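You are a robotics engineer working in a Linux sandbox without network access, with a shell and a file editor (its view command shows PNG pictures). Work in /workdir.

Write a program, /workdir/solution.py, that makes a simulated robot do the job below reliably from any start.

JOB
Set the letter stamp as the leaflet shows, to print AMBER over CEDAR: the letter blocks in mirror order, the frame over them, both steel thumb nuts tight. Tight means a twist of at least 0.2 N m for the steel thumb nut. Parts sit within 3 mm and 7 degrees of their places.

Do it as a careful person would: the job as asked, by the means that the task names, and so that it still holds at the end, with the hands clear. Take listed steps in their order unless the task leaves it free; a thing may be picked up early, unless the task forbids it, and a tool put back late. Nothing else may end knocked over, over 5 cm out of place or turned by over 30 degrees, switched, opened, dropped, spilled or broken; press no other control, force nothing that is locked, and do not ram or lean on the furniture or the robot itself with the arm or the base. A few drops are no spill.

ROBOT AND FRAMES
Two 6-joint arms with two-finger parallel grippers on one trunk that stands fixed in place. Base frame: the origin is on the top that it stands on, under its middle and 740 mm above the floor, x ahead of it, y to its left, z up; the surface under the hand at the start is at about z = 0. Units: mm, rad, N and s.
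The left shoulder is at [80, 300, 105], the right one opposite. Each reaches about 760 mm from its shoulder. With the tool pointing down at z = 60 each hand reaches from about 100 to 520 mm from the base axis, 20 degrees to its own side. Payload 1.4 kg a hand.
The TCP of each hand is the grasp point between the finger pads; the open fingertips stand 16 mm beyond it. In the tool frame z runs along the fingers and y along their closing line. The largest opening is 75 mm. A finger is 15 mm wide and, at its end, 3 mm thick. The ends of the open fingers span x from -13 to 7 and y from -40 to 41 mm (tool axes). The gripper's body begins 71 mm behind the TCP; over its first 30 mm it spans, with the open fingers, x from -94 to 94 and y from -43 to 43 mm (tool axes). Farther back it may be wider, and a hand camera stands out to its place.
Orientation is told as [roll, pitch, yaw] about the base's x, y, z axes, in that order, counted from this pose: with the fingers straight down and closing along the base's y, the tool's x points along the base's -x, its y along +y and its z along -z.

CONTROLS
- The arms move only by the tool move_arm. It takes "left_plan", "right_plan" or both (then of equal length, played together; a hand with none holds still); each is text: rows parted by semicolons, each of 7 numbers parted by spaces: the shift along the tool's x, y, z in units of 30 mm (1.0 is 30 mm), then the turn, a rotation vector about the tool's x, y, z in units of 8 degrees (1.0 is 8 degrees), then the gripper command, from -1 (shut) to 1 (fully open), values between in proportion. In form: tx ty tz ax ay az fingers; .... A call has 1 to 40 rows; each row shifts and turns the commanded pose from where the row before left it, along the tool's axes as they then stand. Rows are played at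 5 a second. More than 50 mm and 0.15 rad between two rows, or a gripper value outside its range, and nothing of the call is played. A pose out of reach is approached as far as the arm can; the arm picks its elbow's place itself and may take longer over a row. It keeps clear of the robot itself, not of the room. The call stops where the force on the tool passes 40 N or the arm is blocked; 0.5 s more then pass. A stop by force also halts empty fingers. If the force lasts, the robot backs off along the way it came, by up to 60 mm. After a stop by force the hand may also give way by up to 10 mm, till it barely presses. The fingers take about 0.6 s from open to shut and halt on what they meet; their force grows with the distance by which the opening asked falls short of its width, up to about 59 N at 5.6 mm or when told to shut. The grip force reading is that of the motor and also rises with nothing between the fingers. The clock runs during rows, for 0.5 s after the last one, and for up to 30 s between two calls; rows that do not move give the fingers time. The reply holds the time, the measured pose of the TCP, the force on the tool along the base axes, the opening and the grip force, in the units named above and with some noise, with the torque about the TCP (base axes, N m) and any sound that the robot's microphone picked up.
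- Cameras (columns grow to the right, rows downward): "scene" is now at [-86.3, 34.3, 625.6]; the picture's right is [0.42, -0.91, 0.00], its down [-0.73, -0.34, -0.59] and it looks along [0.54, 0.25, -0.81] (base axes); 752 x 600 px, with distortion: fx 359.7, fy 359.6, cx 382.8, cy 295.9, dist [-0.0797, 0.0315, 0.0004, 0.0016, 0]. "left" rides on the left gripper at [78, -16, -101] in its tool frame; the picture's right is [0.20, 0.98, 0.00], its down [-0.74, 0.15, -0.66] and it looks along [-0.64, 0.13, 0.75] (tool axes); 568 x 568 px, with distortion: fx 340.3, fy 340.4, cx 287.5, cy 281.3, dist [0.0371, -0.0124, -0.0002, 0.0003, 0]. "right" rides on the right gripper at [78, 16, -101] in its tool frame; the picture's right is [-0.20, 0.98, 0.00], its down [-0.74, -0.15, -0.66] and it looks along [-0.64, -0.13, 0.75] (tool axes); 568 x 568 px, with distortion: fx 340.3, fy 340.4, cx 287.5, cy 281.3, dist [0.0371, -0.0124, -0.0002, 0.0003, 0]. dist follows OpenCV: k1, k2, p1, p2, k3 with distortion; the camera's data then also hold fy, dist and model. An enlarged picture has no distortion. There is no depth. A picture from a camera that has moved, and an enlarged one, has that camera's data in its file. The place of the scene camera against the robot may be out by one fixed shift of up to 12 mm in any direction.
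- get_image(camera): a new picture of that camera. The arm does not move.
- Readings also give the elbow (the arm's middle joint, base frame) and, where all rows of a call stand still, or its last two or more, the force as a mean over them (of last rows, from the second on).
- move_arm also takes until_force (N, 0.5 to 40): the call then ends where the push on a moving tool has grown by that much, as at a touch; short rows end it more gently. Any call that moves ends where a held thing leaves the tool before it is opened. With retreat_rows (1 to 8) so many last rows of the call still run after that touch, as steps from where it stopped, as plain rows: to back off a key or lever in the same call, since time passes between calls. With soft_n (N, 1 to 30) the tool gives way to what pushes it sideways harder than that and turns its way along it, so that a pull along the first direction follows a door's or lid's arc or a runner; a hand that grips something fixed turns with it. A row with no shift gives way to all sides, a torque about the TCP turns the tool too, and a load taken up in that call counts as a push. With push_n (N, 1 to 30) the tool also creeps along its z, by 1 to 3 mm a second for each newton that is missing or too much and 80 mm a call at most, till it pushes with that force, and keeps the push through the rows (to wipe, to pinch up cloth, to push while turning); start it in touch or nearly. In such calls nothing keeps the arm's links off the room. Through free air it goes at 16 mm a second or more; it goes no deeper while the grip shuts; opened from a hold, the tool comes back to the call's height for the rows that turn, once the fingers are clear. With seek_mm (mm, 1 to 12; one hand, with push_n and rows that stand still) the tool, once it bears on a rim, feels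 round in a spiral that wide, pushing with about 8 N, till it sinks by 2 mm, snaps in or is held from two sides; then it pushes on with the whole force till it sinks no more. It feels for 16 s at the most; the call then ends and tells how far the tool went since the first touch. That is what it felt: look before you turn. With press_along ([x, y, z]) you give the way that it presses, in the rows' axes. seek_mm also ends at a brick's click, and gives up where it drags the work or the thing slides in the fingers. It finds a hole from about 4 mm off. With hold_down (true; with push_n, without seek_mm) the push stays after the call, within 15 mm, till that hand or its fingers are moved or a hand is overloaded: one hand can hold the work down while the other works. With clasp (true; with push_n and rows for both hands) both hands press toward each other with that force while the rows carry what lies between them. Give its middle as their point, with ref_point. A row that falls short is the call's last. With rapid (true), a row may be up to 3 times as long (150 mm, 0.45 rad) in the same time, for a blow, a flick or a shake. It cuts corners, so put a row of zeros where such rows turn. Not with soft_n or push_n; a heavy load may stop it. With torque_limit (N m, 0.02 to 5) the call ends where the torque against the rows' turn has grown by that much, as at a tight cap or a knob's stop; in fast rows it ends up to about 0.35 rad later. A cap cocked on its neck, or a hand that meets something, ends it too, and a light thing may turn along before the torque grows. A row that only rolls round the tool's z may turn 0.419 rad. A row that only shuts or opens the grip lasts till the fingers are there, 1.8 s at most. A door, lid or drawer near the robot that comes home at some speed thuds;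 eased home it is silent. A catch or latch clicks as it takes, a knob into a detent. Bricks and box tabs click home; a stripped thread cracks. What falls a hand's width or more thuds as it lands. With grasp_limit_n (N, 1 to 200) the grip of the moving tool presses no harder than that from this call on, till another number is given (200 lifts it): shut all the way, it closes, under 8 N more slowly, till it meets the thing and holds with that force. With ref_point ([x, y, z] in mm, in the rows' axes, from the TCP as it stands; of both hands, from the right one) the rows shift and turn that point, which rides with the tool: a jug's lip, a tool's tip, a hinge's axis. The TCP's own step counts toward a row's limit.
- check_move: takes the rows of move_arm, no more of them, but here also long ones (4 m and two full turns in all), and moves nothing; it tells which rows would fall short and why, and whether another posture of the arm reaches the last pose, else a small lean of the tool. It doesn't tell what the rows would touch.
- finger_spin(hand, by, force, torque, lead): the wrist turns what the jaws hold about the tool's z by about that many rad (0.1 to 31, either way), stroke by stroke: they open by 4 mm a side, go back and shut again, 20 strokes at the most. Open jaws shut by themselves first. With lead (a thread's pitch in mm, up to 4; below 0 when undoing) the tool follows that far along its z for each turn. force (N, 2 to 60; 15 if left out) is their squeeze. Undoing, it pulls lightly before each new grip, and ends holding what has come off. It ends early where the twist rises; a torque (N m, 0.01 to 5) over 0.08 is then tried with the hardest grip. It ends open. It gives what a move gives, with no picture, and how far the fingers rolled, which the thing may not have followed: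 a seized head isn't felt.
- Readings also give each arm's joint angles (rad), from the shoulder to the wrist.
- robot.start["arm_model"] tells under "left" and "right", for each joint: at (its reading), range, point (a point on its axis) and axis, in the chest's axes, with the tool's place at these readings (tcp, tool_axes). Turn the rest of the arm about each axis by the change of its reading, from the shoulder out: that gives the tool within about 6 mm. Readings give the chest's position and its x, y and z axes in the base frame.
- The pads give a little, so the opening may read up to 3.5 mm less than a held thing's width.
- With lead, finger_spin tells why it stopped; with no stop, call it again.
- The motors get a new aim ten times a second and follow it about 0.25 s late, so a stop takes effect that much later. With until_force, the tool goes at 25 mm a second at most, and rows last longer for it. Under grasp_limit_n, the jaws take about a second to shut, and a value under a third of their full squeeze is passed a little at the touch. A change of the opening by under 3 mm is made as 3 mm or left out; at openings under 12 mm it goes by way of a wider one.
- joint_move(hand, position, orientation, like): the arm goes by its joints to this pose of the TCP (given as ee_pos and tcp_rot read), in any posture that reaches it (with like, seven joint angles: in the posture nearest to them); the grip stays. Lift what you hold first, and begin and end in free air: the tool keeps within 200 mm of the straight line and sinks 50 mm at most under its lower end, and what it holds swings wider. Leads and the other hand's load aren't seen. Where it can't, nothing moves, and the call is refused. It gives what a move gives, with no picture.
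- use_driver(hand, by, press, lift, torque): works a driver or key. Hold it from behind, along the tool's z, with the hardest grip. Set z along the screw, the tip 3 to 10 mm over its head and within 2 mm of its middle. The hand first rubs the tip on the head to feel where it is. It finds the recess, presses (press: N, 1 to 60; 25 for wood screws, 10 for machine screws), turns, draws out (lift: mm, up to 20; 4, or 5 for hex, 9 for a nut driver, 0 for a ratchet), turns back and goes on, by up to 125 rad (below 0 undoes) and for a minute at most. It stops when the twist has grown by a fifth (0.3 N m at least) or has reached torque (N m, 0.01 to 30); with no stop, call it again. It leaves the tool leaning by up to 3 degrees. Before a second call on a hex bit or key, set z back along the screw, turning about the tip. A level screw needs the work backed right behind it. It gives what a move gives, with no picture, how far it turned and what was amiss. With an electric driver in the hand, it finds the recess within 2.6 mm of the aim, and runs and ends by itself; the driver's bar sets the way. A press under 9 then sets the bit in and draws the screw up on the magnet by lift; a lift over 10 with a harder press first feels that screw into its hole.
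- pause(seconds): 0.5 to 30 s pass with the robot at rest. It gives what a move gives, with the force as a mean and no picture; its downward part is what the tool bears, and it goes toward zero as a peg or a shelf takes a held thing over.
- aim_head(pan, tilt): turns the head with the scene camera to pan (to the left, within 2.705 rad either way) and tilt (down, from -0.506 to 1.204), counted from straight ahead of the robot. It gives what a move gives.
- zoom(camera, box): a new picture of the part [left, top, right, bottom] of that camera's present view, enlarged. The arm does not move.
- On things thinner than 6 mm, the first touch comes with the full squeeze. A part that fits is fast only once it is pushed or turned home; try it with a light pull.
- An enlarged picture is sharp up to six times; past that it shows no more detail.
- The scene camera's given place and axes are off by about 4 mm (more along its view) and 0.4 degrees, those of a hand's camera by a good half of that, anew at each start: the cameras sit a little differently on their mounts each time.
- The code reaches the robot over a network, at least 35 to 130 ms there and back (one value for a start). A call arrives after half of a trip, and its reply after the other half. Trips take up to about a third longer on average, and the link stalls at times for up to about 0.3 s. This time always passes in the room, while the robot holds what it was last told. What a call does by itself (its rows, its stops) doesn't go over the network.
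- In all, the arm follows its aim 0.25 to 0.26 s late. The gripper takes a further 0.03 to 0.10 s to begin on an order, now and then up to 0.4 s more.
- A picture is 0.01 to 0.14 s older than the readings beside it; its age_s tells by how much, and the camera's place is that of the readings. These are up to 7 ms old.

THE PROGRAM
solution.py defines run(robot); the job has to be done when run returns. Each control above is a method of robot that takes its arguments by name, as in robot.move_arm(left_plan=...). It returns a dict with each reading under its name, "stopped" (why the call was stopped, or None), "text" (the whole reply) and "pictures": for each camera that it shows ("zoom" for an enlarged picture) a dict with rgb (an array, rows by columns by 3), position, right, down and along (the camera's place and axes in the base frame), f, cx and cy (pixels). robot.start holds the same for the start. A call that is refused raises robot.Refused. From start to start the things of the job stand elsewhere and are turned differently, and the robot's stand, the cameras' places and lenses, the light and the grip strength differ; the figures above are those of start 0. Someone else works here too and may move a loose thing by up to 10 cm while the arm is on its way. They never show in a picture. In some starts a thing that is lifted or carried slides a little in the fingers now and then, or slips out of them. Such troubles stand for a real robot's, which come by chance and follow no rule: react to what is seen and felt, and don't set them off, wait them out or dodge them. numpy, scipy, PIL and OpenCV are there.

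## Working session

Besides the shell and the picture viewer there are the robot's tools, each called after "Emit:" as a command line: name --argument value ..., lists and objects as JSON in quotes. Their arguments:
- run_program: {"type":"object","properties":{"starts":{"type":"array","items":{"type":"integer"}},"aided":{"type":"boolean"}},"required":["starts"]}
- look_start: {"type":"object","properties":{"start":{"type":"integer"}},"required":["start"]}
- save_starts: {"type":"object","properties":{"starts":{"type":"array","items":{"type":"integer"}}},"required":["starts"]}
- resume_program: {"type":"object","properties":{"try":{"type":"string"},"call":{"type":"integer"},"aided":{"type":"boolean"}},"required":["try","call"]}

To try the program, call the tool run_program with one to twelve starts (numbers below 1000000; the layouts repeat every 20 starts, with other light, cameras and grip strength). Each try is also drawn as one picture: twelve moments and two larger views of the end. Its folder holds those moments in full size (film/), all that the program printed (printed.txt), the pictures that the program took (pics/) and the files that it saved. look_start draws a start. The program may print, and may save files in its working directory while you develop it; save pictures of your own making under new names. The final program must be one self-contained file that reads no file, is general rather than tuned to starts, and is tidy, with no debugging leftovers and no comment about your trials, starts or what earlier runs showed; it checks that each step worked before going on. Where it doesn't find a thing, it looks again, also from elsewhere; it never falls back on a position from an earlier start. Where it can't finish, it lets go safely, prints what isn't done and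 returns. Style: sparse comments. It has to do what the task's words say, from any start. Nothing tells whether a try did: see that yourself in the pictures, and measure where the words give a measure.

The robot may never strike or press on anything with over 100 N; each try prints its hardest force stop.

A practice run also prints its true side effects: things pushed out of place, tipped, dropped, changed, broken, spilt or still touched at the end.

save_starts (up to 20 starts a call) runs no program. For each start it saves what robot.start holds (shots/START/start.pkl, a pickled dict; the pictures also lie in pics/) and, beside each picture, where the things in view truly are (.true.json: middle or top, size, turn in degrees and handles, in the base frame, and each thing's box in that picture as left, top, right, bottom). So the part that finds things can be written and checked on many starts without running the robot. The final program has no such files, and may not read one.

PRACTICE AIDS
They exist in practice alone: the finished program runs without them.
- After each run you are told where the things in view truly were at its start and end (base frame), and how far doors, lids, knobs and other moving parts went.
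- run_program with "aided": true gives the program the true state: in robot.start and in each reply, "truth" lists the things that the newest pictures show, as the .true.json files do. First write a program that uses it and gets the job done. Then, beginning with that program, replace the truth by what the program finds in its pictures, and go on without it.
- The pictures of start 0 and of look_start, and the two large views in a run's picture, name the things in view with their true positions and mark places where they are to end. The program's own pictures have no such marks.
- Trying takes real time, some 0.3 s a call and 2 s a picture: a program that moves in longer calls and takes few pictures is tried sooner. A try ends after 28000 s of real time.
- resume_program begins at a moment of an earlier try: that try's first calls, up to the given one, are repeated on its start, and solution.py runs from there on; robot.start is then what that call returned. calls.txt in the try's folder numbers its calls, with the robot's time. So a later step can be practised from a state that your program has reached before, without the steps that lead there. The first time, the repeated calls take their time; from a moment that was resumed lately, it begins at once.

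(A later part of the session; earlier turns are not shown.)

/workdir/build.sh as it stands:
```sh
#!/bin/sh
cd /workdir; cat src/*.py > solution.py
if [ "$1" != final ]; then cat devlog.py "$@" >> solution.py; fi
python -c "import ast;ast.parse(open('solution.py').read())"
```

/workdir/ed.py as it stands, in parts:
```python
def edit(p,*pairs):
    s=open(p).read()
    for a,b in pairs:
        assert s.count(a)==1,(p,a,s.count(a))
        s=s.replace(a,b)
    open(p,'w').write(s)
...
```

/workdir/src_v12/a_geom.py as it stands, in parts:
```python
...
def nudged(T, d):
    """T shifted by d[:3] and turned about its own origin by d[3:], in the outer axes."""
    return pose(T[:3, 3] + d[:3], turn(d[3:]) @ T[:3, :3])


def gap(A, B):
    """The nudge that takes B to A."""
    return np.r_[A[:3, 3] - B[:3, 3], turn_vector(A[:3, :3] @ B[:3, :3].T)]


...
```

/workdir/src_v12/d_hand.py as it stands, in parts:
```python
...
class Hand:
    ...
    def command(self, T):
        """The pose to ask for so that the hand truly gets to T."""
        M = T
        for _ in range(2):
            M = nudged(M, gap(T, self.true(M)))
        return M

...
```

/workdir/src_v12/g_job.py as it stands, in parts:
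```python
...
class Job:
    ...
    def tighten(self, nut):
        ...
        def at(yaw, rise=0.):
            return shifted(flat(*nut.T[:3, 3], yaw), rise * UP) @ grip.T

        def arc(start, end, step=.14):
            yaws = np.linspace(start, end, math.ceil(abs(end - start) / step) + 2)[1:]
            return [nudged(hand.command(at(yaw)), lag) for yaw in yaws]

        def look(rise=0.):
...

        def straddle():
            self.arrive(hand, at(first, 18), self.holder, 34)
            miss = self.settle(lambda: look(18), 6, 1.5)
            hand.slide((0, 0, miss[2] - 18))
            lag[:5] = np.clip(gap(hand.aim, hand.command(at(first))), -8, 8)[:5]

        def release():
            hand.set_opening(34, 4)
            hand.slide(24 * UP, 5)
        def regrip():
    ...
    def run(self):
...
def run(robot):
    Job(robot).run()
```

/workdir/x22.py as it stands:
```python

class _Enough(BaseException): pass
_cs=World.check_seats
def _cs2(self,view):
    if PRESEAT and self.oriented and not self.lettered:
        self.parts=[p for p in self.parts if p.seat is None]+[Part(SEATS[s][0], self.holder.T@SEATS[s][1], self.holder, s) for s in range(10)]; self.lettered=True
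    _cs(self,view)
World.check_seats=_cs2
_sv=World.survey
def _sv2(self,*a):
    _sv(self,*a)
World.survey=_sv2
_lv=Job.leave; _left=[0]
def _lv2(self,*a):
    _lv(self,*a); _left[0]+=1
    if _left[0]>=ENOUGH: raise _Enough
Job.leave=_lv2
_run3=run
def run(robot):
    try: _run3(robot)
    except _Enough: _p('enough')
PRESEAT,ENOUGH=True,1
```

```bash
cd /workdir && ls runs 2>/dev/null | tail -30; ls; cat /tmp/hy.py; cat ex.sh; cat devlog.py
```

```text
057_start51
058_start64
059_start51
060_start62
061_start51
062_start44
063_start77
063_start78
063_start79
063_start80
063_start81
063_start82
063_start83
063_start84
063_start85
063_start86
063_start87
063_start88
064_start103
064_start89
064_start90
064_start91
064_start92
064_start93
064_start94
064_start95
064_start96
064_start97
064_start98
064_start99
base0.py
bench.py
build.sh
dev.py
dev.txt
devlog.py
dimfit.py
ed.py
ex.sh
exp_arm.py
lg.sh
mont.py
multi.py
pics
py
rc.sh
replay.py
runs
shots
show.py
sm.sh
solution.py
src
src_old
src_v10
src_v11
src_v12
src_v2
src_v3
src_v4
src_v5
src_v6
src_v7
src_v8
src_v9
start0
summ.py
t1.py
t2.py
t3.py
t4.py
t5.py
t6.py
t7.py
t8.py
t9.py
u1.py
u10.py
u11.py
u12.py
u13.py
u14.py
u15.py
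u2.py
u3.py
u4.py
u5.py
u6.py
u7.py
u8.py
u9.py
v1.py
v2.py
v3.py
w1.py
w10.py
w11.py
w12.py
w13.py
w14.py
w15.py
w16.py
w17.py
w18.py
w19.py
w2.py
w3.py
w4.py
w5.py
w6.py
w7.py
w8.py
w9.py
x1.py
x10.py
x2.py
x21.py
x22.py
x3.py
x4.py
x5.py
x6.py
x7.py
x8.py
x9.py
x_done.py
y1.py
y2.py
y3.py
import pickle,sys,numpy as np,math
for run in sys.argv[1:]:
    F=pickle.load(open('runs/%s/fits.pkl'%run,'rb')); last=None
    for f in F:
        T=dict(f[4])['holder']; v=np.array([T[0,3],T[1,3],math.degrees(math.atan2(T[1,0],T[0,0]))])
        if last is None or abs(v-last).max()>1: print(f[0],v.round(1),end='; '); last=v
    print()
#!/bin/sh
# ex.sh run from to : log lines of these calls
awk -v a=$2 -v b=$3 '{ if (match($0,/\[[0-9]+\]/) && RSTART<4) n=substr($0,RSTART+1,RLENGTH-2)+0; else if ($1 ~ /^(RIGHT|TAKE|SET|PRINT|DOWN|TIGHT|STOP)$/) n=$2+0; if (n>=a && n<=b) print }' runs/$1/dev.txt | grep -v "\] seat [0-9] " | sed 's/array//g; s/np.float64//g; s/  */ /g; s/(the readings.*//; s/([(]*\[/[/g; s/\[ /[/g' | cut -c1-${4:-130}


import pickle, time as _time
np.set_printoptions(precision=2,suppress=True,linewidth=200)
_LOG=open('dev.txt','w')
def D(*a): _p(*a,file=_LOG,flush=True)
_p=print
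def print(*a,**k):
    _p(*[str(x)[:110] for x in a],**k); D('PRINT',_n(),*a)
U6=np.array([1,1,1,57.3,57.3,57.3])
ARM_MODEL={'left': {'at': [0.00419, 0.43459, 0.0, 1.26693, 1.43484, 1.56573, 0.00855], 'range': [[-2.58309, 3.01942], [-1.53589, 2.05949], [0.0, 0.0], [0.03491, 3.05433], [-1.53589, 1.53589], [0.03491, 3.10669], [-2.05949, 2.05949]], 'point': [[60.0, 300.0, -40.9], [80.0, 299.9, 0.0], [80.0, 299.9, 0.0], [191.2, 299.4, 239.5], [441.9, 298.4, 267.0], [481.8, 298.2, 193.2], [442.5, 298.2, 157.7]], 'axis': [[0.0, 0.0, -1.0], [0.0042, 1.0, 0.0], [0.0, 0.0, 0.0], [0.0042, 1.0, 0.0], [0.0042, 1.0, 0.0], [1.0, -0.0042, 0.0052], [-0.0051, 0.005, 1.0]], 'slides': [False, False, False, False, False, False, False], 'tcp': [399.1, 297.4, 26.5], 'tool_axes': [[-1.0, -0.0045, -0.0051], [-0.0044, 1.0, -0.0051], [0.0051, -0.005, -1.0]]}, 'right': {'at': [0.00384, 0.43406, 0.0, 1.27077, 1.43292, 1.56661, 0.00803], 'range': [[-2.58309, 3.01942], [-1.53589, 2.05949], [0.0, 0.0], [0.03491, 3.05433], [-1.53589, 1.53589], [0.03491, 3.10669], [-2.05949, 2.05949]], 'point': [[60.0, -300.0, -40.9], [80.0, -299.9, 0.0], [80.0, -299.9, 0.0], [191.0, -299.5, 239.6], [441.8, -298.5, 266.3], [481.6, -298.3, 192.4], [442.3, -298.4, 157.0]], 'axis': [[0.0, 0.0, 1.0], [-0.0039, 1.0, 0.0], [0.0, 0.0, 0.0], [-0.0039, 1.0, 0.0], [-0.0039, 1.0, 0.0], [-1.0, -0.0039, -0.0038], [0.0037, 0.0042, -1.0]], 'slides': [False, False, False, False, False, False, False], 'tcp': [398.7, -297.6, 25.8], 'tool_axes': [[-1.0, 0.0042, -0.0037], [0.0042, 1.0, 0.0043], [0.0037, 0.0042, -1.0]]}}
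class Logged:
    def __init__(s,robot):
        s._r=robot; s.start=dict({'arm_model':ARM_MODEL},**robot.start); s.Refused=robot.Refused; s.log=[('start',{},s.strip(robot.start))]; s.pics=0
    def strip(s,r):
        r=dict(r); r['pictures']={c:{k:v for k,v in p.items() if k!='rgb'} for c,p in r.get('pictures',{}).items()}
        return r
    def __getattr__(s,n):
        def f(**k):
            try: r=getattr(s._r,n)(**k)
            except s._r.Refused as e:
                s.log.append((n,k,{'refused':str(e)})); D('REFUSED',n,e); raise
            s.log.append((n,k,s.strip(r)))
            if r.get('pictures'): s.pics+=1
            if r.get('stopped') or 'out of reach' in r['text']: D('  STOP',len(s.log)-1,r.get('stopped'),r['text'][:150].replace('\n',' | '))
            for line in r['text'].split('\n'):
                if 'sound' in line.lower() or 'heard' in line.lower(): D('  HEARD',len(s.log)-1,line)
            return r
        return f
_R=[None]; _FITS=[]
def _n(): return len(_R[0].log)-1
def _wrap(cls,name,after):
    old=getattr(cls,name,None)
    if old is None: return
    def new(self,*a,**k):
        r=old(self,*a,**k); after(self,r,*a,**k); return r
    setattr(cls,name,new)
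_sight=World.sight
def sight(self,eye,view,mark,without=None):
    L=mark.T; V=eye.place(view).T; t=_time.process_time(); r=_sight(self,eye,view,mark,without)
    D('  [%d] sight'%_n(),getattr(eye,'side','head'),mark.name,None if r is None else (gap(r.T,L)*U6,round(r.support,2),r.count),round(_time.process_time()-t,1))
    _FITS.append((_n(),view.T,view.lens,getattr(eye,'width',None),[(p.name,p.T) for p in self.parts+[self.holder,self.tray]],eye.T))
    return r
World.sight=sight
def _note(self,view,hand,extra=()):
    if _FITS and _FITS[-1][0]==_n(): _FITS.pop()
    _FITS.append((_n(),view.T,view.lens,getattr(hand,'width',None),[(p.name,p.T) for p in self.parts+[self.holder,self.tray]],getattr(hand,'T',None)))
def _inh(self,r,part,view,standing=False):
    D('  [%d] in_hand'%_n(),part.name,'standing' if standing else '',gap(part.local,part.gripped)*U6,round(r.support,2),r.count); _note(self,view,part.base)
_wrap(World,'in_hand',_inh)
def _seat(self,r,seat,view):
    ok=self.seated(seat) is not None
    if ok or r.support>.55 or view.lens=='close': D('  [%d] seat'%_n(),seat,SEATS[seat][0],ok,gap(r.T,self.holder.T@SEATS[seat][1])*U6,round(r.support,2),r.count,round(SHAPES[SEATS[seat][0]].likeness(view,r.T),2) if seat<10 else '')
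_wrap(World,'check_seat',_seat)
_find=World.find
def find(self,part,view):
    T=part.T; t=_time.process_time(); _find(self,part,view); D('  [%d] find'%_n(),part.name,gap(part.T,T)*U6,round(_time.process_time()-t,1))
World.find=find
def _gather(self,r,view,*a):
    D('  [%d] gather'%_n(),''.join(p.name if len(p.name)==1 else '?' if p.name in FALLEN else p.name[0] for p in self.parts),dict(self.missing())); _note(self,view,None)
_wrap(World,'gather',_gather)
def _survey(self,r,*a):
    D('  survey',' '.join('%s(%.1f,%.1f,%.1f,%.0f)'%(p.name,*p.T[:3,3],deg(yaw_of(p.T))) for p in self.parts+[self.holder,self.tray]))
_wrap(World,'survey',_survey)
def tilt_of(T): return math.acos(min(1., max(-1., T[2, 2])))
_IN=[None]
def _ran(s,r,poses,openings=None,rest=0,**o):
    f=s.reply[s.side+'_wrist_force']; t=s.reply[s.side+'_torque'][2]
    if 'torque_limit' in o: D('  [%d] stroke'%_n(),str(r)[:30],f,t,s.width)
    elif _IN[0]=='tighten' and rest==2 and len(poses)==1: D('  [%d] twist'%_n(),t)
    elif _IN[0]=='lay_down' and rest==2: D('  [%d] touch'%_n(),f[2])
_wrap(Hand,'run',_ran)
def _slid(s,r,d,step=6.,rest=0):
    if _IN[0]=='insert' and step==1.5 and np.ndim(d) and not isinstance(d,np.ndarray): D('   try',_n(),s.reply[s.side+'_wrist_force'])
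_wrap(Hand,'slide',_slid)
def _inside(name):
    old=getattr(Job,name)
    def new(self,*a,**k):
        _IN[0]=name
        try: return old(self,*a,**k)
        finally: _IN[0]=None
    setattr(Job,name,new)
for _k in ('insert','tighten','lay_down'): _inside(_k)
_route=Planner.route
_take=Job.take
def take(self,hand,part,grip):
    D('TAKE',_n(),part.name,hand.side,'lean %.0f'%deg(math.acos(-grip.T[2,2]))); _take(self,hand,part,grip)
Job.take=take
_sd=Job.set_down
def set_down(self,part,*a):
    D('DOWN',_n(),part.name,'slid %.1f'%part.slid()); _sd(self,part,*a)
Job.set_down=set_down
def _tum(s,r,name,view,middle,half,part=None):
    r=r[0] if r else (0,None)
    if r[0] or part: D('  [%d] tumbled'%_n(),name,round(r[0],2),None if r[1] is None else (r[1][:3,3],round(deg(tilt_of(r[1])))))
    if part and r[1] is not None: _FITS.append((_n(),view.T,view.lens,_FITS[-1][3],[(p.name,r[1] if p is part else p.T) for p in s.parts+[s.holder,s.tray]],_FITS[-1][5]))
_wrap(World,'tumbled',_tum)
_wrap(Planner,'righting',lambda s,r,part,b:D('RIGHT',_n(),part.name,*([] if not r.hand else [r.hand.side,'cost %.1f'%r.cost,'w',r.grip.width,'phi',r.grip.lean,'pick',(part.T@r.grip.T)[2,:3],'put',(r.goal@r.grip.T)[2,:3],'at',r.goal[:3,3],'tilt %.0f'%deg(tilt_of(r.goal))])))
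_wrap(Job,'leave',lambda s,r,part,*a:D('SET',_n(),part.name))
_wrap(Job,'tighten',lambda s,r,*a:D('TIGHT',_n()))
_wrap(World,'orient',lambda s,r,v:D('  [%d] orient'%_n(),s.oriented,deg(yaw_of(s.holder.T))))
_wrap(Job,'settle',lambda s,r,*a,**k:D('  [%d] settled'%_n(),r*U6))
_wrap(Hand,'find_fingers',lambda s,r:D('fingers',s.side,r,gap(s.mount,np.eye(4))*U6))
_wrap(Hand,'grip',lambda s,r,*a,**k:D('  [%d] grip'%_n(),s.width,r))
_run=run
def run(robot):
    r=_R[0]=Logged(robot)
    try: _run(r)
    finally:
        pickle.dump(r.log,open('log.pkl','wb')); pickle.dump(_FITS,open('fits.pkl','wb'))
        _p('calls',len(r.log),'pics',r.pics)
```

```bash
cd /workdir && ./ex.sh 064_start97 485 720 150 | grep -v "settled" | head -170; ./py /tmp/hy.py 064_start97
```

```text
 [485] twist 0.27
 [486] twist 0.29
 [487] twist 0.36
 [488] twist 0.38
 [489] twist 0.4
 [490] twist 0.48
 [491] twist 0.5
TIGHT 493
TAKE 493 nut right lean 7
 [495] sight right tray [0.23, 1.53, 0.79, 0.14, 0.19, 0.09]), 0.89, 130) 0.1
 [495] find nut [-0.58 3.34 0.01 0. 0. 0. ] 0.1
 [497] sight right tray [0.16, -0.22, -0.04, -0.01, 0.13, -0. ]), 0.87, 136) 0.1
 [497] find nut [-0.1 -0.1 -0. -0. -0. 0.09] 0.1
 [499] grip 24.7 True
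 [500] sight right tray [-0.02, 0.18, -0.21, -0.26, 0.74, 0.38]), 0.95, 105) 0.1
 [501] in_hand nut standing [-0.3 -0.22 -0.08 0.01 0.02 -0. ] 0.93 43
 [505] sight right holder [0.97, 0.79, 0.79, 0.23, -0.08, -0.88]), 0.9, 347) 0.4
 [506] sight right holder [0.01, 0.14, 0.19, 0.15, 0.02, -0.04]), 0.84, 355) 0.6
 [506] in_hand nut [0.05 0. -0.13 0.01 0.04 -0. ] 0.85 43
 [508] sight right holder [-0.26, 0.34, 0.35, -0.1 , 0.11, -0.05]), 0.81, 343) 0.8
 [508] in_hand nut [0.14 0.01 -0.24 0.02 0.1 -0. ] 0.9 43
 [510] sight right holder [-0.17, 0.36, 0.08, -0.09, 0.03, 0.04]), 0.85, 343) 0.7
 [510] in_hand nut [0.23 0.01 -0.34 0.03 0.14 -0.01] 0.87 43
 try 511 [0.0, 1.8, 3.9]
 [512] sight right holder [0.01, -0.17, 0.34, -0.07, -0.02, -0. ]), 0.82, 336) 0.8
 [512] in_hand nut [0.33 0.02 -0.45 0.04 0.03 -0.01] 0.89 43
 [515] sight right holder [-0.04, 0.35, 0.11, -0.05, 0.06, 0.04]), 0.81, 334) 0.8
 [515] seat 12 nut True [0.08 -0. 8.1 -0.08 0.16 -0. ] 0.91 62 
SET 515 nut
 [517] sight right holder [-0.1 , 0.44, 0.46, 1.34, 0.09, 0.14]), 0.85, 368) 0.7
 [519] sight right holder [0.52, -0.23, -0.05, 0.16, 0.01, -0.15]), 0.86, 351) 0.5
 [523] sight right holder [-0.16, 0.81, 0.49, 0.18, 0.02, -0.18]), 0.79, 362) 0.7
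 [524] grip 24.8 True
 [525] stroke None [0.0, 4.9, 0.1] 0.05 24.8
 [528] sight right holder [0.6 , 1.29, 1.36, 0.34, 0.09, -0.61]), 0.81, 351) 0.9
 [529] grip 24.5 True
 [530] stroke None [-1.4, 4.4, 0.2] 0.1 24.5
 [533] sight right holder [1.08, 1.99, 0.81, 0.37, 0.39, -1.41]), 0.79, 352) 0.7
 [535] sight right holder [0.12, 0.33, 0.34, 1.01, -0.2 , -0.13]), 0.82, 366) 1.0
 [537] sight right holder [0.09, 0.38, 0.05, 0.15, 0.05, -0.03]), 0.82, 361) 0.7
 [538] grip 24.5 True
 [539] stroke None [-2.1, 2.2, -0.6] 0.08 24.5
 [542] sight right holder [1.04, 2.13, 0.84, 1.22, 0.54, -1.11]), 0.82, 368) 1.0
 [543] grip 24.8 True
 [544] stroke None [-2.9, 3.0, -2.0] 0.03 25.0
 [547] sight right holder [2.21, 4.33, 1.12, 1.09, 0.64, -3.22]), 0.8, 366) 0.8
 [549] sight right holder [-0.28, 0.58, 0.24, 0.26, -0.08, 0.06]), 0.85, 358) 0.7
 [551] sight right holder [-0.65, 0.42, 0.12, 0.13, 0.03, 0. ]), 0.85, 364) 0.9
 [553] grip 24.7 True
 [554] stroke None [1.9, 2.4, 0.3] 0.04 24.5
 [557] sight right holder [2.07, 0.36, 1.37, 0.66, 0.21, -0.64]), 0.83, 353) 0.7
 [558] grip 24.1 True
 [559] stroke None [-0.3, 2.8, 0.6] 0.09 24.1
 [562] sight right holder [0.75, 0.59, 1.34, 0.59, 0.07, -0.15]), 0.82, 359) 0.8
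 [563] grip 24.7 True
 [564] stroke None [-0.3, 3.5, -2.0] 0.06 24.7
 [567] sight right holder [0.23, 1. , 1.15, 0.72, 0.13, -0.51]), 0.83, 362) 0.9
 [568] grip 24.8 True
 [569] stroke None [0.3, 4.3, 0.0] 0.03 24.8
 [572] sight right holder [0.39, 1.06, 1.33, 0.5 , 0.09, -0.34]), 0.81, 368) 0.7
 [573] grip 24.5 True
 [574] stroke None [-1.1, 4.5, -1.1] 0.08 24.5
 [577] sight right holder [1.21, 2.03, 1.22, 0.62, 0.17, -1.29]), 0.81, 360) 0.9
 [578] grip 24.5 True
 [579] stroke None [1.2, 4.5, -2.1] 0.02 24.5
 [582] sight right holder [2.16, 3.6 , 1.11, 0.93, 0.28, -2.36]), 0.81, 346) 0.8
 [584] sight right holder [-0.07, 0.05, 0.34, 0.16, -0. , -0.08]), 0.86, 352) 0.5
 [586] sight right holder [-0.87, 0.32, -0.05, 0.08, 0.01, 0.18]), 0.86, 352) 0.5
 [588] grip 24.8 True
 [589] stroke None [0.9, 3.9, 0.7] 0.03 24.8
 [592] sight right holder [1.51, 1.2 , 1.23, 0.74, 0.37, -0.33]), 0.85, 346) 0.6
 [594] sight right holder [0.32, 0.14, -0.08, 0.49, -0.04, 0.01]), 0.86, 353) 0.5
 [595] grip 24.7 True
 [596] stroke None [-3.7, 2.2, 0.1] 0.08 24.7
 [599] sight right holder [0.3 , 0.97, 1.46, 0.99, 0.08, -0.14]), 0.86, 365) 0.5
 [601] sight right holder [-0.93, 0.18, -0. , 0.07, 0.05, 0.21]), 0.86, 354) 0.7
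 [602] grip 24.3 True
 [603] stroke None [0.2, 2.3, -0.4] 0.05 24.3
 [606] sight right holder [0.4 , 0.83, 1.1 , 0.91, 0.18, -0.1 ]), 0.86, 356) 0.7
 [607] grip 24.7 True
 [608] stroke None [-0.9, 2.5, -1.6] 0.03 24.5
 [611] sight right holder [0.23, 0.49, 1.26, 0.58, 0.1 , -0.18]), 0.85, 363) 0.9
 [612] grip 24.8 True
 [613] stroke None [-1.8, 2.6, -0.5] 0.05 24.8
 [616] sight right holder [-0.05, 0.84, 1.2 , 0.57, 0.05, -0.23]), 0.84, 367) 0.6
 [617] grip 24.5 True
 [618] stroke None [-3.0, 0.4, -3.6] 0.06 24.5
 [621] sight right holder [0.61, 0.96, 1.23, 0.8 , 0.12, -0.3 ]), 0.85, 360) 0.5
 [622] grip 24.5 True
 [623] stroke None [0.8, 3.8, 0.0] 0.01 24.5
 [626] sight right holder [0.34, 0.7 , 1.45, 0.53, 0. , -0.38]), 0.85, 368) 0.7
 [627] grip 24.7 True
 [628] stroke None [-1.4, 3.1, -4.3] 0.02 24.7
 [631] sight right holder [0.93, 1.53, 1.03, 0.74, 0.15, -1.02]), 0.86, 367) 0.6
 [632] grip 24.8 True
 [633] stroke None [-0.7, 2.7, 1.0] 0.08 24.8
 [636] sight right holder [1.64, 1.86, 0.96, 0.49, 0.15, -1.53]), 0.83, 365) 0.7
 [638] sight right holder [0.4 , 0.13, 0.21, 0.45, -0.06, -0.26]), 0.88, 353) 0.5
 [640] sight right holder [-0.94, 0.6 , -0. , 0.04, 0.01, 0.05]), 0.85, 368) 0.6
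 [641] grip 24.5 True
 [642] stroke None [0.0, 3.9, 0.2] 0.09 24.5
 [645] sight right holder [1.48, 1.62, 0.96, 0.59, 0.37, -1.56]), 0.84, 349) 0.8
 [647] sight right holder [0.24, 0.33, 0.18, 0.2 , -0.01, -0.18]), 0.85, 352) 0.9
 [649] sight right holder [-0.31, 0.26, 0.06, 0.06, -0.04, -0.03]), 0.85, 357) 0.7
 [650] grip 24.3 True
 [651] stroke None [-0.3, 1.7, -1.1] 0.05 24.3
 [654] sight right holder [1.3 , 1.44, 1.01, 0.63, 0.34, -1.58]), 0.85, 362) 0.9
 [655] grip 24.8 True
 [656] stroke None [-1.4, 0.2, -3.1] 0.09 24.8
 [659] sight right holder [2.09, 2.5 , 1.01, 0.65, 0.49, -2.75]), 0.84, 344) 1.0
 [661] sight right holder [0.49, 0.07, 0.07, 0.5 , 0.03, -0.31]), 0.85, 356) 0.8
 [663] sight right holder [-0.82, 0.94, 0.1 , 0.05, -0.03, 0.05]), 0.87, 365) 0.5
 [665] grip 24.7 True
 STOP 666 stopped in row 4 (right hand): the torque grew by the amount asked; the commanded pose is now the measured one clock: 1374.9 | left_ee_pos: 
 [666] stroke stopped in row 4 (right hand): [-1.2, 0.3, -0.6] -0.04 24.7
 [670] sight right holder [1.84, 1.16, 0.34, 0.57, 0.1 , -1.49]), 0.88, 367) 0.5
 [672] sight right holder [0.27, 0.23, 0.07, 0.16, 0.06, -0.23]), 0.88, 370) 0.5
 [674] sight right holder [0.29, 0.44, 0.1 , 0.07, 0.03, -0.19]), 0.88, 350) 0.7
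 [678] sight right holder [0.24, 0.96, 0.39, 0.08, 0.14, -0.62]), 0.83, 361) 0.8
 [679] grip 24.7 True
 [680] twist 0.13
 [681] twist 0.17
 [682] twist 0.21
 [683] twist 0.28
 [684] twist 0.38
 [685] twist 0.42
 [686] twist 0.45
TIGHT 688
 [696] sight head tray [-4.71, -0.89, 4.27, -0.18, -0.62, -0.25]), 0.99, 230) 0.2
 [697] sight head holder [-0.9 , -0.67, -3.88, -0.06, -0.43, -2.29]), 0.85, 619) 2.1
 [697] seat 10 frame True [-0.01 -0.45 0.07 -0.23 -0. -0.05] 0.99 223 
 [697] seat 11 nut True [0.1 0.16 0.59 -0.22 0.25 0. ] 0.98 60 
 [697] seat 12 nut True [0.04 0.26 0.25 -0.56 0.16 -0. ] 0.9 58 
 [698] gather REBMARADECfnnLPK {}
 [699] gather REBMARADECfnnLPKT {}
 survey R(179.1,-140.3,12.0,138) E(167.7,-129.6,12.0,138) B(156.1,-119.5,12.0,138) M(144.2,-109.0,12.0,138) A(132.6,-98.1,12.0,138) R(202.0,-114.9,12.
PRINT 699 Done: the stamp is set and both nuts are tight.
8 [0. 0. 0.]; 9 [ 149.6 -113.4  -29.1]; 13 [ 152.8 -116.6  -29.2]; 16 [ 155.7 -118.6  151. ]; 20 [ 154.9 -117.4  151.1]; 28 [ 160.7 -111.4  151.2]; 53 [ 162.1 -110.5  151.2]; 96 [ 162.6 -111.5  151.2]; 353 [ 163.3 -112.6  150.9]; 423 [ 163.3 -113.6  150.6]; 458 [ 162.6 -114.7  149.9]; 468 [ 162.9 -115.7  149.1]; 542 [ 164.1 -115.   148.3]; 547 [ 165.6 -112.7  145.1]; 551 [ 164.4 -111.2  145.2]; 557 [ 166.  -111.4  144.6]; 582 [ 168.1 -109.2  141.9]; 586 [ 167.  -108.9  142.1]; 592 [ 168.3 -108.4  141.7]; 654 [ 169.4 -107.5  141. ]; 696 [ 170.4 -106.8  140.2]; 697 [ 167.5 -106.9  138. ]; 
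```

```bash
cd /workdir && cat > /tmp/e1.py <<'EOF'
from ed import edit
edit('src/g_job.py',
("""        def arc(start, end, step=.14):
            yaws = np.linspace(start, end, math.ceil(abs(end - start) / step) + 2)[1:]
            return [nudged(hand.command(at(yaw)), lag) for yaw in yaws]
""",
"""        def arc(start, end, step=.14, pull=0.):
            shares = np.linspace(0, 1, math.ceil(abs(end - start) / step) + 2)[1:]
            return [nudged(hand.command(at(start + s * (end - start))), lag + s * pull) for s in shares]
"""),
("""        straddle()
        while turned < 75 and stops < 6:
            regrip()
            stopped = hand.run(arc(first, last), rest=1, torque_limit=.25)
""",
"""        straddle()
        home = hand.command(at(first))
        while turned < 75 and stops < 6:
            regrip()
            # The holder stands loose: where the strokes have drawn it along, the next one draws it back.
            pull = np.clip(.7 * gap(home, hand.command(at(first))), -4, 4) * (1, 1, 0, 0, 0, 0)
            stopped = hand.run(arc(first, last, pull=pull), rest=1, torque_limit=.25)
"""))
EOF
PYTHONPATH=. ./py /tmp/e1.py && sed -i 's/^PRESEAT,ENOUGH=.*/PRESEAT,ENOUGH=True,99/' x22.py && ./build.sh x22.py && sed -n 490,496p runs/064_start97/calls.txt | cut -c1-150; grep -n "def gap" -A6 src/a_geom.py; grep -n "def nudged" -A6 src/a_geom.py
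```

```text
490 1002.1 s move_arm
491 1003.3 s move_arm
492 1004.9 s move_arm
493 1006.5 s move_arm
494 1015.4 s move_arm
495 1015.5 s get_image
496 1018.5 s move_arm
59:def gap(A, B):
60-    """The nudge that takes B to A."""
61-    return np.r_[A[:3, 3] - B[:3, 3], turn_vector(A[:3, :3] @ B[:3, :3].T)]
62-
63-
64-def yaw_of(T):
65-    return math.atan2(T[1, 0], T[0, 0])
54:def nudged(T, d):
55-    """T shifted by d[:3] and turned about its own origin by d[3:], in the outer axes."""
56-    return pose(T[:3, 3] + d[:3], turn(d[3:]) @ T[:3, :3])
57-
58-
59-def gap(A, B):
60-    """The nudge that takes B to A."""
```

Emit:
resume_program --try "064_start97" --call 493 --aided true

```text
start 97: the program ran to its end; ended at 1657 s after 279 calls; force stops 0; side effects: none; picture: runs/065_start97/film.png
truly, at the start (base frame, mm): brass letter holder middle [146.0, -117.0, 21.0], turned 151.0 degrees; letter a middle [370.0, -6.0, 19.0], turned -85.0 degrees; letter a middle [373.0, -48.0, 19.0], turned -85.0 degrees; letter b middle [376.0, -90.0, 19.0], turned -85.0 degrees; letter c middle [380.0, -131.0, 19.0], turned -85.0 degrees; letter d middle [383.0, -173.0, 19.0], turned -85.0 degrees; letter e middle [386.0, -215.0, 19.0], turned -85.0 degrees; letter e middle [390.0, -257.0, 19.0], turned -85.0 degrees; letter m middle [333.0, -93.0, 19.0], turned -85.0 degrees; letter r middle [339.0, -177.0, 19.0], turned -85.0 degrees; letter r middle [343.0, -219.0, 19.0], turned -85.0 degrees; locking frame middle [433.0, -67.0, 21.0], turned -85.0 degrees; steel thumb nut middle [442.0, -185.0, 14.0], turned 95.0 degrees; steel thumb nut middle [447.0, -242.0, 14.0], turned 95.0 degrees; letter t middle [346.0, -261.0, 19.0], turned -85.0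 degrees; long divider middle [398.0, 190.0, 29.0], turned -90.0 degrees
truly, at the end (base frame, mm): brass letter holder middle [147.0, -117.0, 21.0], turned 145.0 degrees; letter a middle [169.0, -112.0, 25.0], turned 145.0 degrees; letter a middle [111.0, -113.0, 25.0], turned 145.0 degrees; letter b middle [137.0, -131.0, 25.0], turned 145.0 degrees; letter c middle [131.0, -85.0, 25.0], turned 145.0 degrees; letter d middle [156.0, -103.0, 25.0], turned 145.0 degrees; letter e middle [149.0, -140.0, 25.0], turned 145.0 degrees; letter e middle [143.0, -94.0, 25.0], turned 145.0 degrees; letter m middle [124.0, -122.0, 25.0], turned 145.0 degrees; letter r middle [162.0, -149.0, 25.0], turned 145.0 degrees; letter r middle [182.0, -121.0, 25.0], turned 145.0 degrees; locking frame middle [147.0, -118.0, 24.0], turned -35.0 degrees; steel thumb nut middle [199.0, -154.0, 35.0], turned 98.0 degrees; steel thumb nut middle [94.0, -80.0, 35.0], turned 68.0 degrees; mould pipe middle [253.0, -425.0, 50.0], turned -90.0 degrees; mould pipe middle [343.0, -425.0, 50.0], turned -90.0 degrees
Looking again: the fallen letter is not where it was
Looking again: the nut is not where it was
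Done: the stamp is set and both nuts are tight.
calls 280 pics 90
```

```bash
cd /workdir && ./ex.sh 065_start97 0 720 150 | grep -v "settled\|grip\|twist" | head -150; ./py /tmp/hy.py 065_start97
```

```text
fingers left True [0.35 0.04 1.44 0.16 0.02 -0.1 ]
fingers right True [0.51 -0.89 -0.26 -0.22 -0.01 0.12]
 [8] sight head tray [-4.42, 4.42, 1.72, -0.08, -0.56, -1.23]), 0.94, 213) 0.2
 [9] sight head holder None 0.5
 [10] sight head holder [1.5 , -4.8 , 5.23, 0.06, -0.03, 0.86]), 0.82, 201) 1.0
 [10] orient False -32.11879257060629
 [10] seat 10 frame True [-0.61 -0.09 4.19 -0.04 -0.19 -0.02] 0.91 309 
 [10] seat 12 nut True [0.02 0.11 3.32 -0.21 0.09 0. ] 0.95 55 
 [11] gather EBARADECfnLKP {'letter': 2, 'nut': 1}
 [12] gather EBARADECfnLKPTn {'letter': 2}
 [13] gather EBARADECfnLKPTnCA {'letter': 2}
 [14] gather EBARADECfnLKPTnCA {'letter': 2}
 [15] gather EBARADECfnLKPTnCA {'letter': 2}
 [16] gather EBARADECfnLKPTnCA {'letter': 2}
 [17] gather EBARADECfnLKPTnCA {'letter': 2}
 [18] gather EBARADECfnLKPTnCA {'letter': 2}
 [18] tumbled fallen letter 1.02 [379.84, 91.69, 10.42]), 180)
 survey E(144.2,-95.5,12.0,-32) B(157.4,-103.8,12.0,-32) A(183.9,-120.4,12.0,-32) R(112.8,-116.0,12.0,-32) A(126.0,-124.3,12.0,-32) D(139.3,-132.6,12.
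 [20] sight left holder [7.27, 17.81, -6.24, 2.68, 0.88, 0.91]), 0.89, 300) 1.2
 [20] orient True 147.87108168838776
 [20] gather EBARADECfnLKPTnCA?PT {'letter': 1}
RIGHT 20 fallen letter
 [22] sight left tray [-3.76, -9.02, 1.25, -0.06, 0.39, -0.07]), 0.92, 79) 0.1
 [24] sight left tray [1.04, -1.22, -0.11, 0.04, 0.37, -0.12]), 0.99, 62) 0.1
 [24] tumbled fallen letter 0 None
PRINT 24 Looking again: the fallen letter is not where it was
 [32] sight head tray [-5.69, -0.62, 5.2 , -0.24, -0.36, -0.23]), 0.99, 230) 0.2
 [33] sight head holder [-3.66, 1.83, -0.85, 0.86, 0.09, -0.03]), 0.75, 520) 1.5
 [33] seat 10 frame True [0.17 -0.44 1.95 -0.12 0.42 0.02] 0.91 341 
 [33] seat 11 nut True [0.07 0.23 2.31 -0.39 0.3 0. ] 0.97 60 
 [34] gather REBMARADECfnLPK {'nut': 1, 'letter': 1}
 [35] gather REBMARADECfnLPKTn {}
 survey R(174.4,-153.1,12.0,148) E(161.2,-144.7,12.0,148) B(147.9,-136.4,12.0,148) M(134.7,-128.0,12.0,148) A(121.5,-119.7,12.0,148) R(192.6,-124.3,12
 [37] sight right holder [-4.34, -22.85, 3.84, -3.15, 2.38, 4.83]), 0.85, 325) 2.5
 [39] sight right holder [-2.34, 0.08, -1.21, -0.92, -0.29, 0.1 ]), 0.82, 323) 0.7
 [41] sight right holder [0.47, -0.05, -0.13, -0.03, -0.07, 0.02]), 0.9, 316) 0.8
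 [45] sight right holder [-0.16, 0.31, 0.12, -0.16, -0.1 , 0.01]), 0.89, 266) 0.6
 STOP 47 stopped in row 3 (right hand): the torque grew by the amount asked; the commanded pose is now the measured one clock: 1177.5 | left_ee_pos: [
 [47] stroke stopped in row 3 (right hand): [0.8, 1.2, 1.1] -0.09 24.1
 [51] sight right holder [-0.57, -0.1 , -0.26, 0.01, -0.05, 0.04]), 0.89, 311) 0.8
 [53] sight right holder [0.17, -0.12, -0.15, -0.02, -0.03, 0. ]), 0.9, 310) 0.1
 [57] sight right holder [-0.02, 0.13, 0. , -0.08, -0.05, 0.01]), 0.88, 283) 0.8
 [59] sight right holder [0.3 , -0.01, 0.14, -0.07, -0.02, 0.01]), 0.89, 279) 0.8
TIGHT 71
 [73] sight right tray [-2.52, 6.26, 1.34, 0.07, -0.61, -0.37]), 0.89, 193) 0.1
TAKE 73 nut right lean 7
 [75] sight right tray [0.78, -0.27, 0.65, -0.08, -0. , -0.05]), 0.89, 137) 0.1
PRINT 75 Looking again: the nut is not where it was
 [83] sight head tray [-0.3 , 0.09, 1.18, -0.05, -0.33, 0.01]), 0.99, 229) 0.2
 [84] sight head holder [-0.21, -0.41, -1.62, 0.22, -0.11, 0.04]), 0.87, 537) 0.9
 [84] seat 10 frame True [0.08 -0.37 -0.04 -0.22 0.12 -0.06] 0.98 302 
 [84] seat 11 nut True [0.11 0.18 0.37 -0.35 0.34 -0. ] 0.97 60 
 [85] gather REBMARADECfnLPK {'nut': 1, 'letter': 1}
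 [86] gather REBMARADECfnLPKTn {}
 survey R(177.5,-151.8,12.0,148) E(164.3,-143.2,12.0,148) B(151.0,-135.2,12.0,148) M(137.7,-127.1,12.0,148) A(124.4,-118.8,12.0,148) R(195.6,-122.8,12
 [88] sight right tray [-0.21, 0.62, -0.96, 0.1 , 0.2 , 0.03]), 0.92, 229) 0.1
TAKE 88 nut right lean 0
 [90] sight right tray [0.52, 0.94, -0.99, -0.1 , 0.45, 0.05]), 0.93, 159) 0.1
 [90] find nut [0.27 0.22 0. -0. 0. -0.03] 0.1
 [92] sight right tray [-0.1 , 0.22, -0.09, 0.05, 0.03, -0.03]), 0.94, 159) 0.1
 [92] find nut [0. 0.02 0. 0. -0. -0. ] 0.1
 [95] sight right tray [-0. , 0.72, 0.04, 0.05, 0. , 0.04]), 0.95, 153) 0.1
 [96] in_hand nut standing [-0.42 0.02 -0.1 -0. 0.04 0. ] 0.87 44
 [99] sight right holder [2.34, 0.15, 0.07, 0.2 , -0.08, 0.04]), 0.84, 261) 0.7
 [100] sight right holder [-0.21, 0.16, 0.22, 0.15, 0.12, -0.03]), 0.82, 392) 0.9
 [100] in_hand nut [0.03 0.04 -0.06 0. 0.14 -0. ] 0.88 43
 [102] sight right holder [0.07, 0.19, -0.25, 0.21, 0.25, -0.01]), 0.87, 356) 0.8
 [102] in_hand nut [0.13 0.05 -0.12 -0. 0.24 0. ] 0.83 43
 [104] sight right holder [-0.56, 0.52, -0.23, 0.08, 0.13, 0.06]), 0.86, 341) 1.0
 [104] in_hand nut [0.2 0.06 -0.17 -0.01 0.35 0.01] 0.81 43
 [106] sight right holder [0.32, -0.02, -0.01, 0.07, 0.09, -0.02]), 0.86, 350) 1.0
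 [106] in_hand nut [0.28 0.07 -0.23 -0.01 0.45 0.01] 0.86 43
 try 107 [-1.5, -2.0, -0.4]
 [108] sight right holder [-0.41, 0.51, 0.14, 0.29, 0.47, 0.07]), 0.88, 334) 1.0
 [108] in_hand nut [0.37 0.09 -0.32 -0.02 0.55 0.01] 0.93 42
 [111] sight right holder [0.33, -0.36, 0.13, 0.08, -0.08, 0.14]), 0.9, 361) 0.2
 [111] seat 12 nut True [0.09 -0.01 7.36 -0.18 0.6 0. ] 0.87 62 
SET 111 nut
 [113] sight right holder [1.06, 0.62, 0.59, 0.14, -0.09, -0.18]), 0.87, 367) 0.7
 [115] sight right holder [0.26, 0.29, 0.39, 0.09, 0.01, -0.11]), 0.87, 347) 0.6
 [119] sight right holder [0.12, 0.2 , 0.28, 0.04, -0. , -0.16]), 0.77, 342) 0.8
 [121] sight right holder [0.37, -0.23, -0.17, 0.08, 0.04, -0.05]), 0.82, 348) 0.6
 [123] stroke None [-0.1, 2.7, 1.2] 0.05 24.7
 [126] sight right holder [0.86, 0.93, 0.46, 0.16, 0.21, -0.32]), 0.8, 344) 0.8
 [128] stroke None [-0.2, 1.0, -0.3] 0.08 24.3
 [131] sight right holder [0.29, 0.36, -0.08, -0.3 , 0.3 , -0.21]), 0.81, 341) 1.0
 [133] stroke None [-1.5, 1.9, 0.5] 0.05 24.5
 [136] sight right holder [0.37, 0.49, -0.25, -0.27, 0.31, -0.14]), 0.8, 346) 0.9
 [138] stroke None [-1.1, 3.5, -0.6] 0.05 24.8
 [141] sight right holder [0.52, 0.29, -0.22, -0.35, 0.26, -0.1 ]), 0.84, 341) 0.7
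 [143] stroke None [-2.2, 2.0, -0.2] 0.08 24.7
 [146] sight right holder [0.42, 0.23, -0.27, -0.32, 0.28, -0.01]), 0.82, 358) 0.9
 [148] stroke None [-1.0, 1.7, -0.8] 0.05 24.3
 [151] sight right holder [0.15, 0.15, -0.18, -0.28, 0.29, -0.01]), 0.81, 349) 0.8
 [153] stroke None [0.8, 2.9, -0.4] 0.01 24.5
 [156] sight right holder [0.43, 0.92, -0.31, -0.29, 0.39, -0.21]), 0.85, 361) 0.6
 [158] stroke None [0.3, 2.5, 0.1] 0.01 24.8
 [161] sight right holder [0.4 , 0.68, -0.28, -0.24, 0.37, -0.32]), 0.83, 359) 0.6
 [163] stroke None [-1.8, 2.0, -0.1] 0.05 24.5
 [166] sight right holder [0.39, 0.5 , 0.06, -0.27, 0.3 , -0.32]), 0.83, 354) 0.8
 [168] stroke None [-1.2, 3.0, 0.6] 0.06 24.3
 [171] sight right holder [0.24, 0.63, -0.01, -0.19, 0.38, -0.34]), 0.83, 358) 0.9
 [173] stroke None [-1.3, 3.2, 0.4] 0.04 24.7
 [176] sight right holder [0.35, 1.05, -0.08, -0.16, 0.32, -0.33]), 0.84, 349) 0.8
 [178] stroke None [-3.0, 3.5, -0.1] 0.05 24.8
 [181] sight right holder [0.45, 0.56, -0.13, -0.07, 0.39, -0.32]), 0.82, 355) 0.9
 [183] stroke None [-1.4, 3.2, 0.2] 0.09 24.5
 [186] sight right holder [0.39, 0.89, 0.14, -0.23, 0.17, -0.52]), 0.8, 361) 0.9
 [188] sight right holder [-0.6 , 0.42, 0.15, -0.04, 0.1 , 0.1 ]), 0.84, 355) 1.0
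 [190] stroke None [0.7, 2.6, 0.0] 0.06 24.3
 [193] sight right holder [-0.03, 0.86, 0.44, 0.11, 0.2 , -0.47]), 0.81, 355) 1.0
 [195] stroke None [0.7, 2.1, -0.8] -0.02 24.7
 [198] sight right holder [0.29, 1.13, 0.27, 0.61, 0.62, -0.42]), 0.85, 350) 0.9
 [200] stroke None [0.2, 2.5, -0.2] 0.06 24.7
 [203] sight right holder [0.67, 1.98, 0.08, 0.59, 0.73, -0.76]), 0.86, 354) 0.7
 [205] stroke None [-1.6, 3.7, 0.7] 0.04 24.3
 [208] sight right holder [0.26, 1.44, 0.28, 0.55, 0.8 , -0.71]), 0.86, 357) 0.7
 [210] stroke None [-2.8, 2.1, -2.2] 0.05 24.5
 [213] sight right holder [0.38, 2.02, 0.68, 0.25, 0.35, -1.4 ]), 0.84, 364) 0.9
 [215] stroke None [-2.0, 2.7, 0.1] 0.04 24.8
 [218] sight right holder [0.51, 1.9 , 0.67, 0.38, 0.33, -1.35]), 0.86, 365) 0.7
 [220] stroke None [-0.7, 4.7, -2.4] 0.08 24.5
 [223] sight right holder [0.81, 2.74, 0.49, 0.36, 0.37, -1.92]), 0.86, 360) 0.8
 [225] sight right holder [0.1 , -0.23, 0.09, 0.14, 0.07, -0.21]), 0.88, 367) 0.5
 [227] sight right holder [-1.15, 0.5 , 0.07, 0.03, 0.02, 0.05]), 0.85, 362) 0.7
 [230] stroke None [-0.3, 4.3, -0.4] 0.09 24.5
 [233] sight right holder [0.63, 2.12, 0.57, 0.38, 0.41, -1.62]), 0.83, 349) 0.8
 [235] sight right holder [0.13, 0.24, -0.19, 0.16, 0.15, -0.16]), 0.88, 346) 0.7
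 [237] sight right holder [-0.52, 0.27, 0.09, 0.09, 0.08, -0.08]), 0.87, 350) 0.6
 [239] stroke None [-1.3, 7.2, -0.4] 0.15 24.8
 [242] sight right holder [0.16, 2.31, 0.39, 0.36, 0.55, -1.56]), 0.86, 360) 0.7
 [244] sight right holder [-0.1 , -0.32, -0.09, 0.14, 0.09, -0.15]), 0.87, 361) 0.8
 [246] sight right holder [-0.98, 0.91, 0.04, 0.03, -0.02, 0.11]), 0.85, 366) 0.7
 STOP 248 stopped in row 3 (right hand): the torque grew by the amount asked; the commanded pose is now the measured one clock: 1609.9 | left_ee_pos: 
 [248] stroke stopped in row 3 (right hand): [-1.5, -0.1, 0.7] -0.09 24.7
 [252] sight right holder [0.69, 0.82, 0.16, 0.32, 0.19, -0.8 ]), 0.91, 387) 0.2
 [254] sight right holder [0.05, 0.05, -0.25, 0.08, 0.09, -0.13]), 0.91, 373) 0.2
 [258] sight right holder [-0.55, 0.79, 0.36, 0.11, 0.11, -0.34]), 0.87, 363) 0.7
TIGHT 268
 [276] sight head tray [-0.15, 0.01, 0.39, -0.04, -0.12, -0.05]), 0.98, 229) 0.2
 [277] sight head holder [-0.05, 2.35, -1.28, 0.06, 0.11, -1.95]), 0.87, 590) 1.1
 [277] seat 10 frame True [0.13 -0.36 0.06 -0.09 0.05 -0.01] 0.98 346 
 [277] seat 11 nut True [0.15 0.24 0.66 -0.4 0.4 -0. ] 0.93 60 
 [277] seat 12 nut True [0.12 0.25 0.13 -0.57 0.35 0. ] 0.91 58 
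 [278] gather REBMARADECfnnLKP {'letter': 1}
 [279] gather REBMARADECfnnLKPT {}
 survey R(179.0,-145.2,12.0,145) E(166.5,-136.1,12.0,145) B(152.8,-127.6,12.0,144) M(140.0,-118.2,12.0,145) A(127.2,-109.1,12.0,145) R(198.6,-117.2,12
PRINT 279 Done: the stamp is set and both nuts are tight.
8 [0. 0. 0.]; 9 [ 144. -112.  -33.]; 10 [ 148.3 -118.2  -32.1]; 20 [ 150.  -117.1  147.9]; 22 [ 157.1 -123.5  147.5]; 32 [ 159.9 -122.9  147.7]; 33 [ 157.1 -122.   147.7]; 37 [ 159.3 -122.7  147.9]; 73 [ 160.7 -120.2  148.1]; 126 [ 161.7 -118.8  148.1]; 161 [ 162.  -117.7  148. ]; 213 [ 162.5 -116.7  147.9]; 242 [ 163.5 -115.8  147.3]; 277 [ 163.  -113.3  145. ]; 
```

```bash
cd /workdir && rm -rf src_v13 && cp -r src src_v13 && ./build.sh final && wc solution.py && awk 'length>120' solution.py | wc -l && grep -n "open(\|pickle\|truth\|import " solution.py; python -m pyflakes solution.py 2>&1 | head; grep -n "#" solution.py | cut -c1-150; md5sum solution.py
```

```text
  2304  15041 117096 solution.py
0
2:import cmath
3:import collections
4:import itertools
5:import math
7:import cv2
8:import numpy as np
9:from scipy.spatial.transform import Rotation
1449:                if (sum(norm(T[:3, 3] - p) < 8 for p in tried) < (25 if part else 7) and self.in_the_open(T[:3, 3])
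1615:    def in_the_open(self, point):
python3.13: No module named pyflakes
16:# ---------------------------------------------------------------- poses
145:# ---------------------------------------------------------------- pictures and edge fitting
498:# ---------------------------------------------------------------- the parts (origins: middle of the underside)
511:# Outlines of the raised letters as they print, in tenths of a millimetre.
758:# ---------------------------------------------------------------- what is believed, the cameras and the hands
883:    # pictures
915:    # moves
1032:# ---------------------------------------------------------------- the things on the table
1179:    # following what is known
1252:            # A row of pockets or letters also fits fairly well one place off.
1324:    # finding things
1645:# ---------------------------------------------------------------- grips and routes
1695:            # Held by its ends, a letter can only be laid on its side.
1826:# ---------------------------------------------------------------- the job
1836:    # getting about and looking
1876:    # carrying
2019:    # assembling
2035:        # The frame stops short of the holder, which it would hide from the camera.
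2178:            # The holder stands loose: where the strokes have drawn it along, the next one draws it back.
2203:    # the whole
174094f1fbb71fa8971d9fc0022cb9e4  solution.py
```

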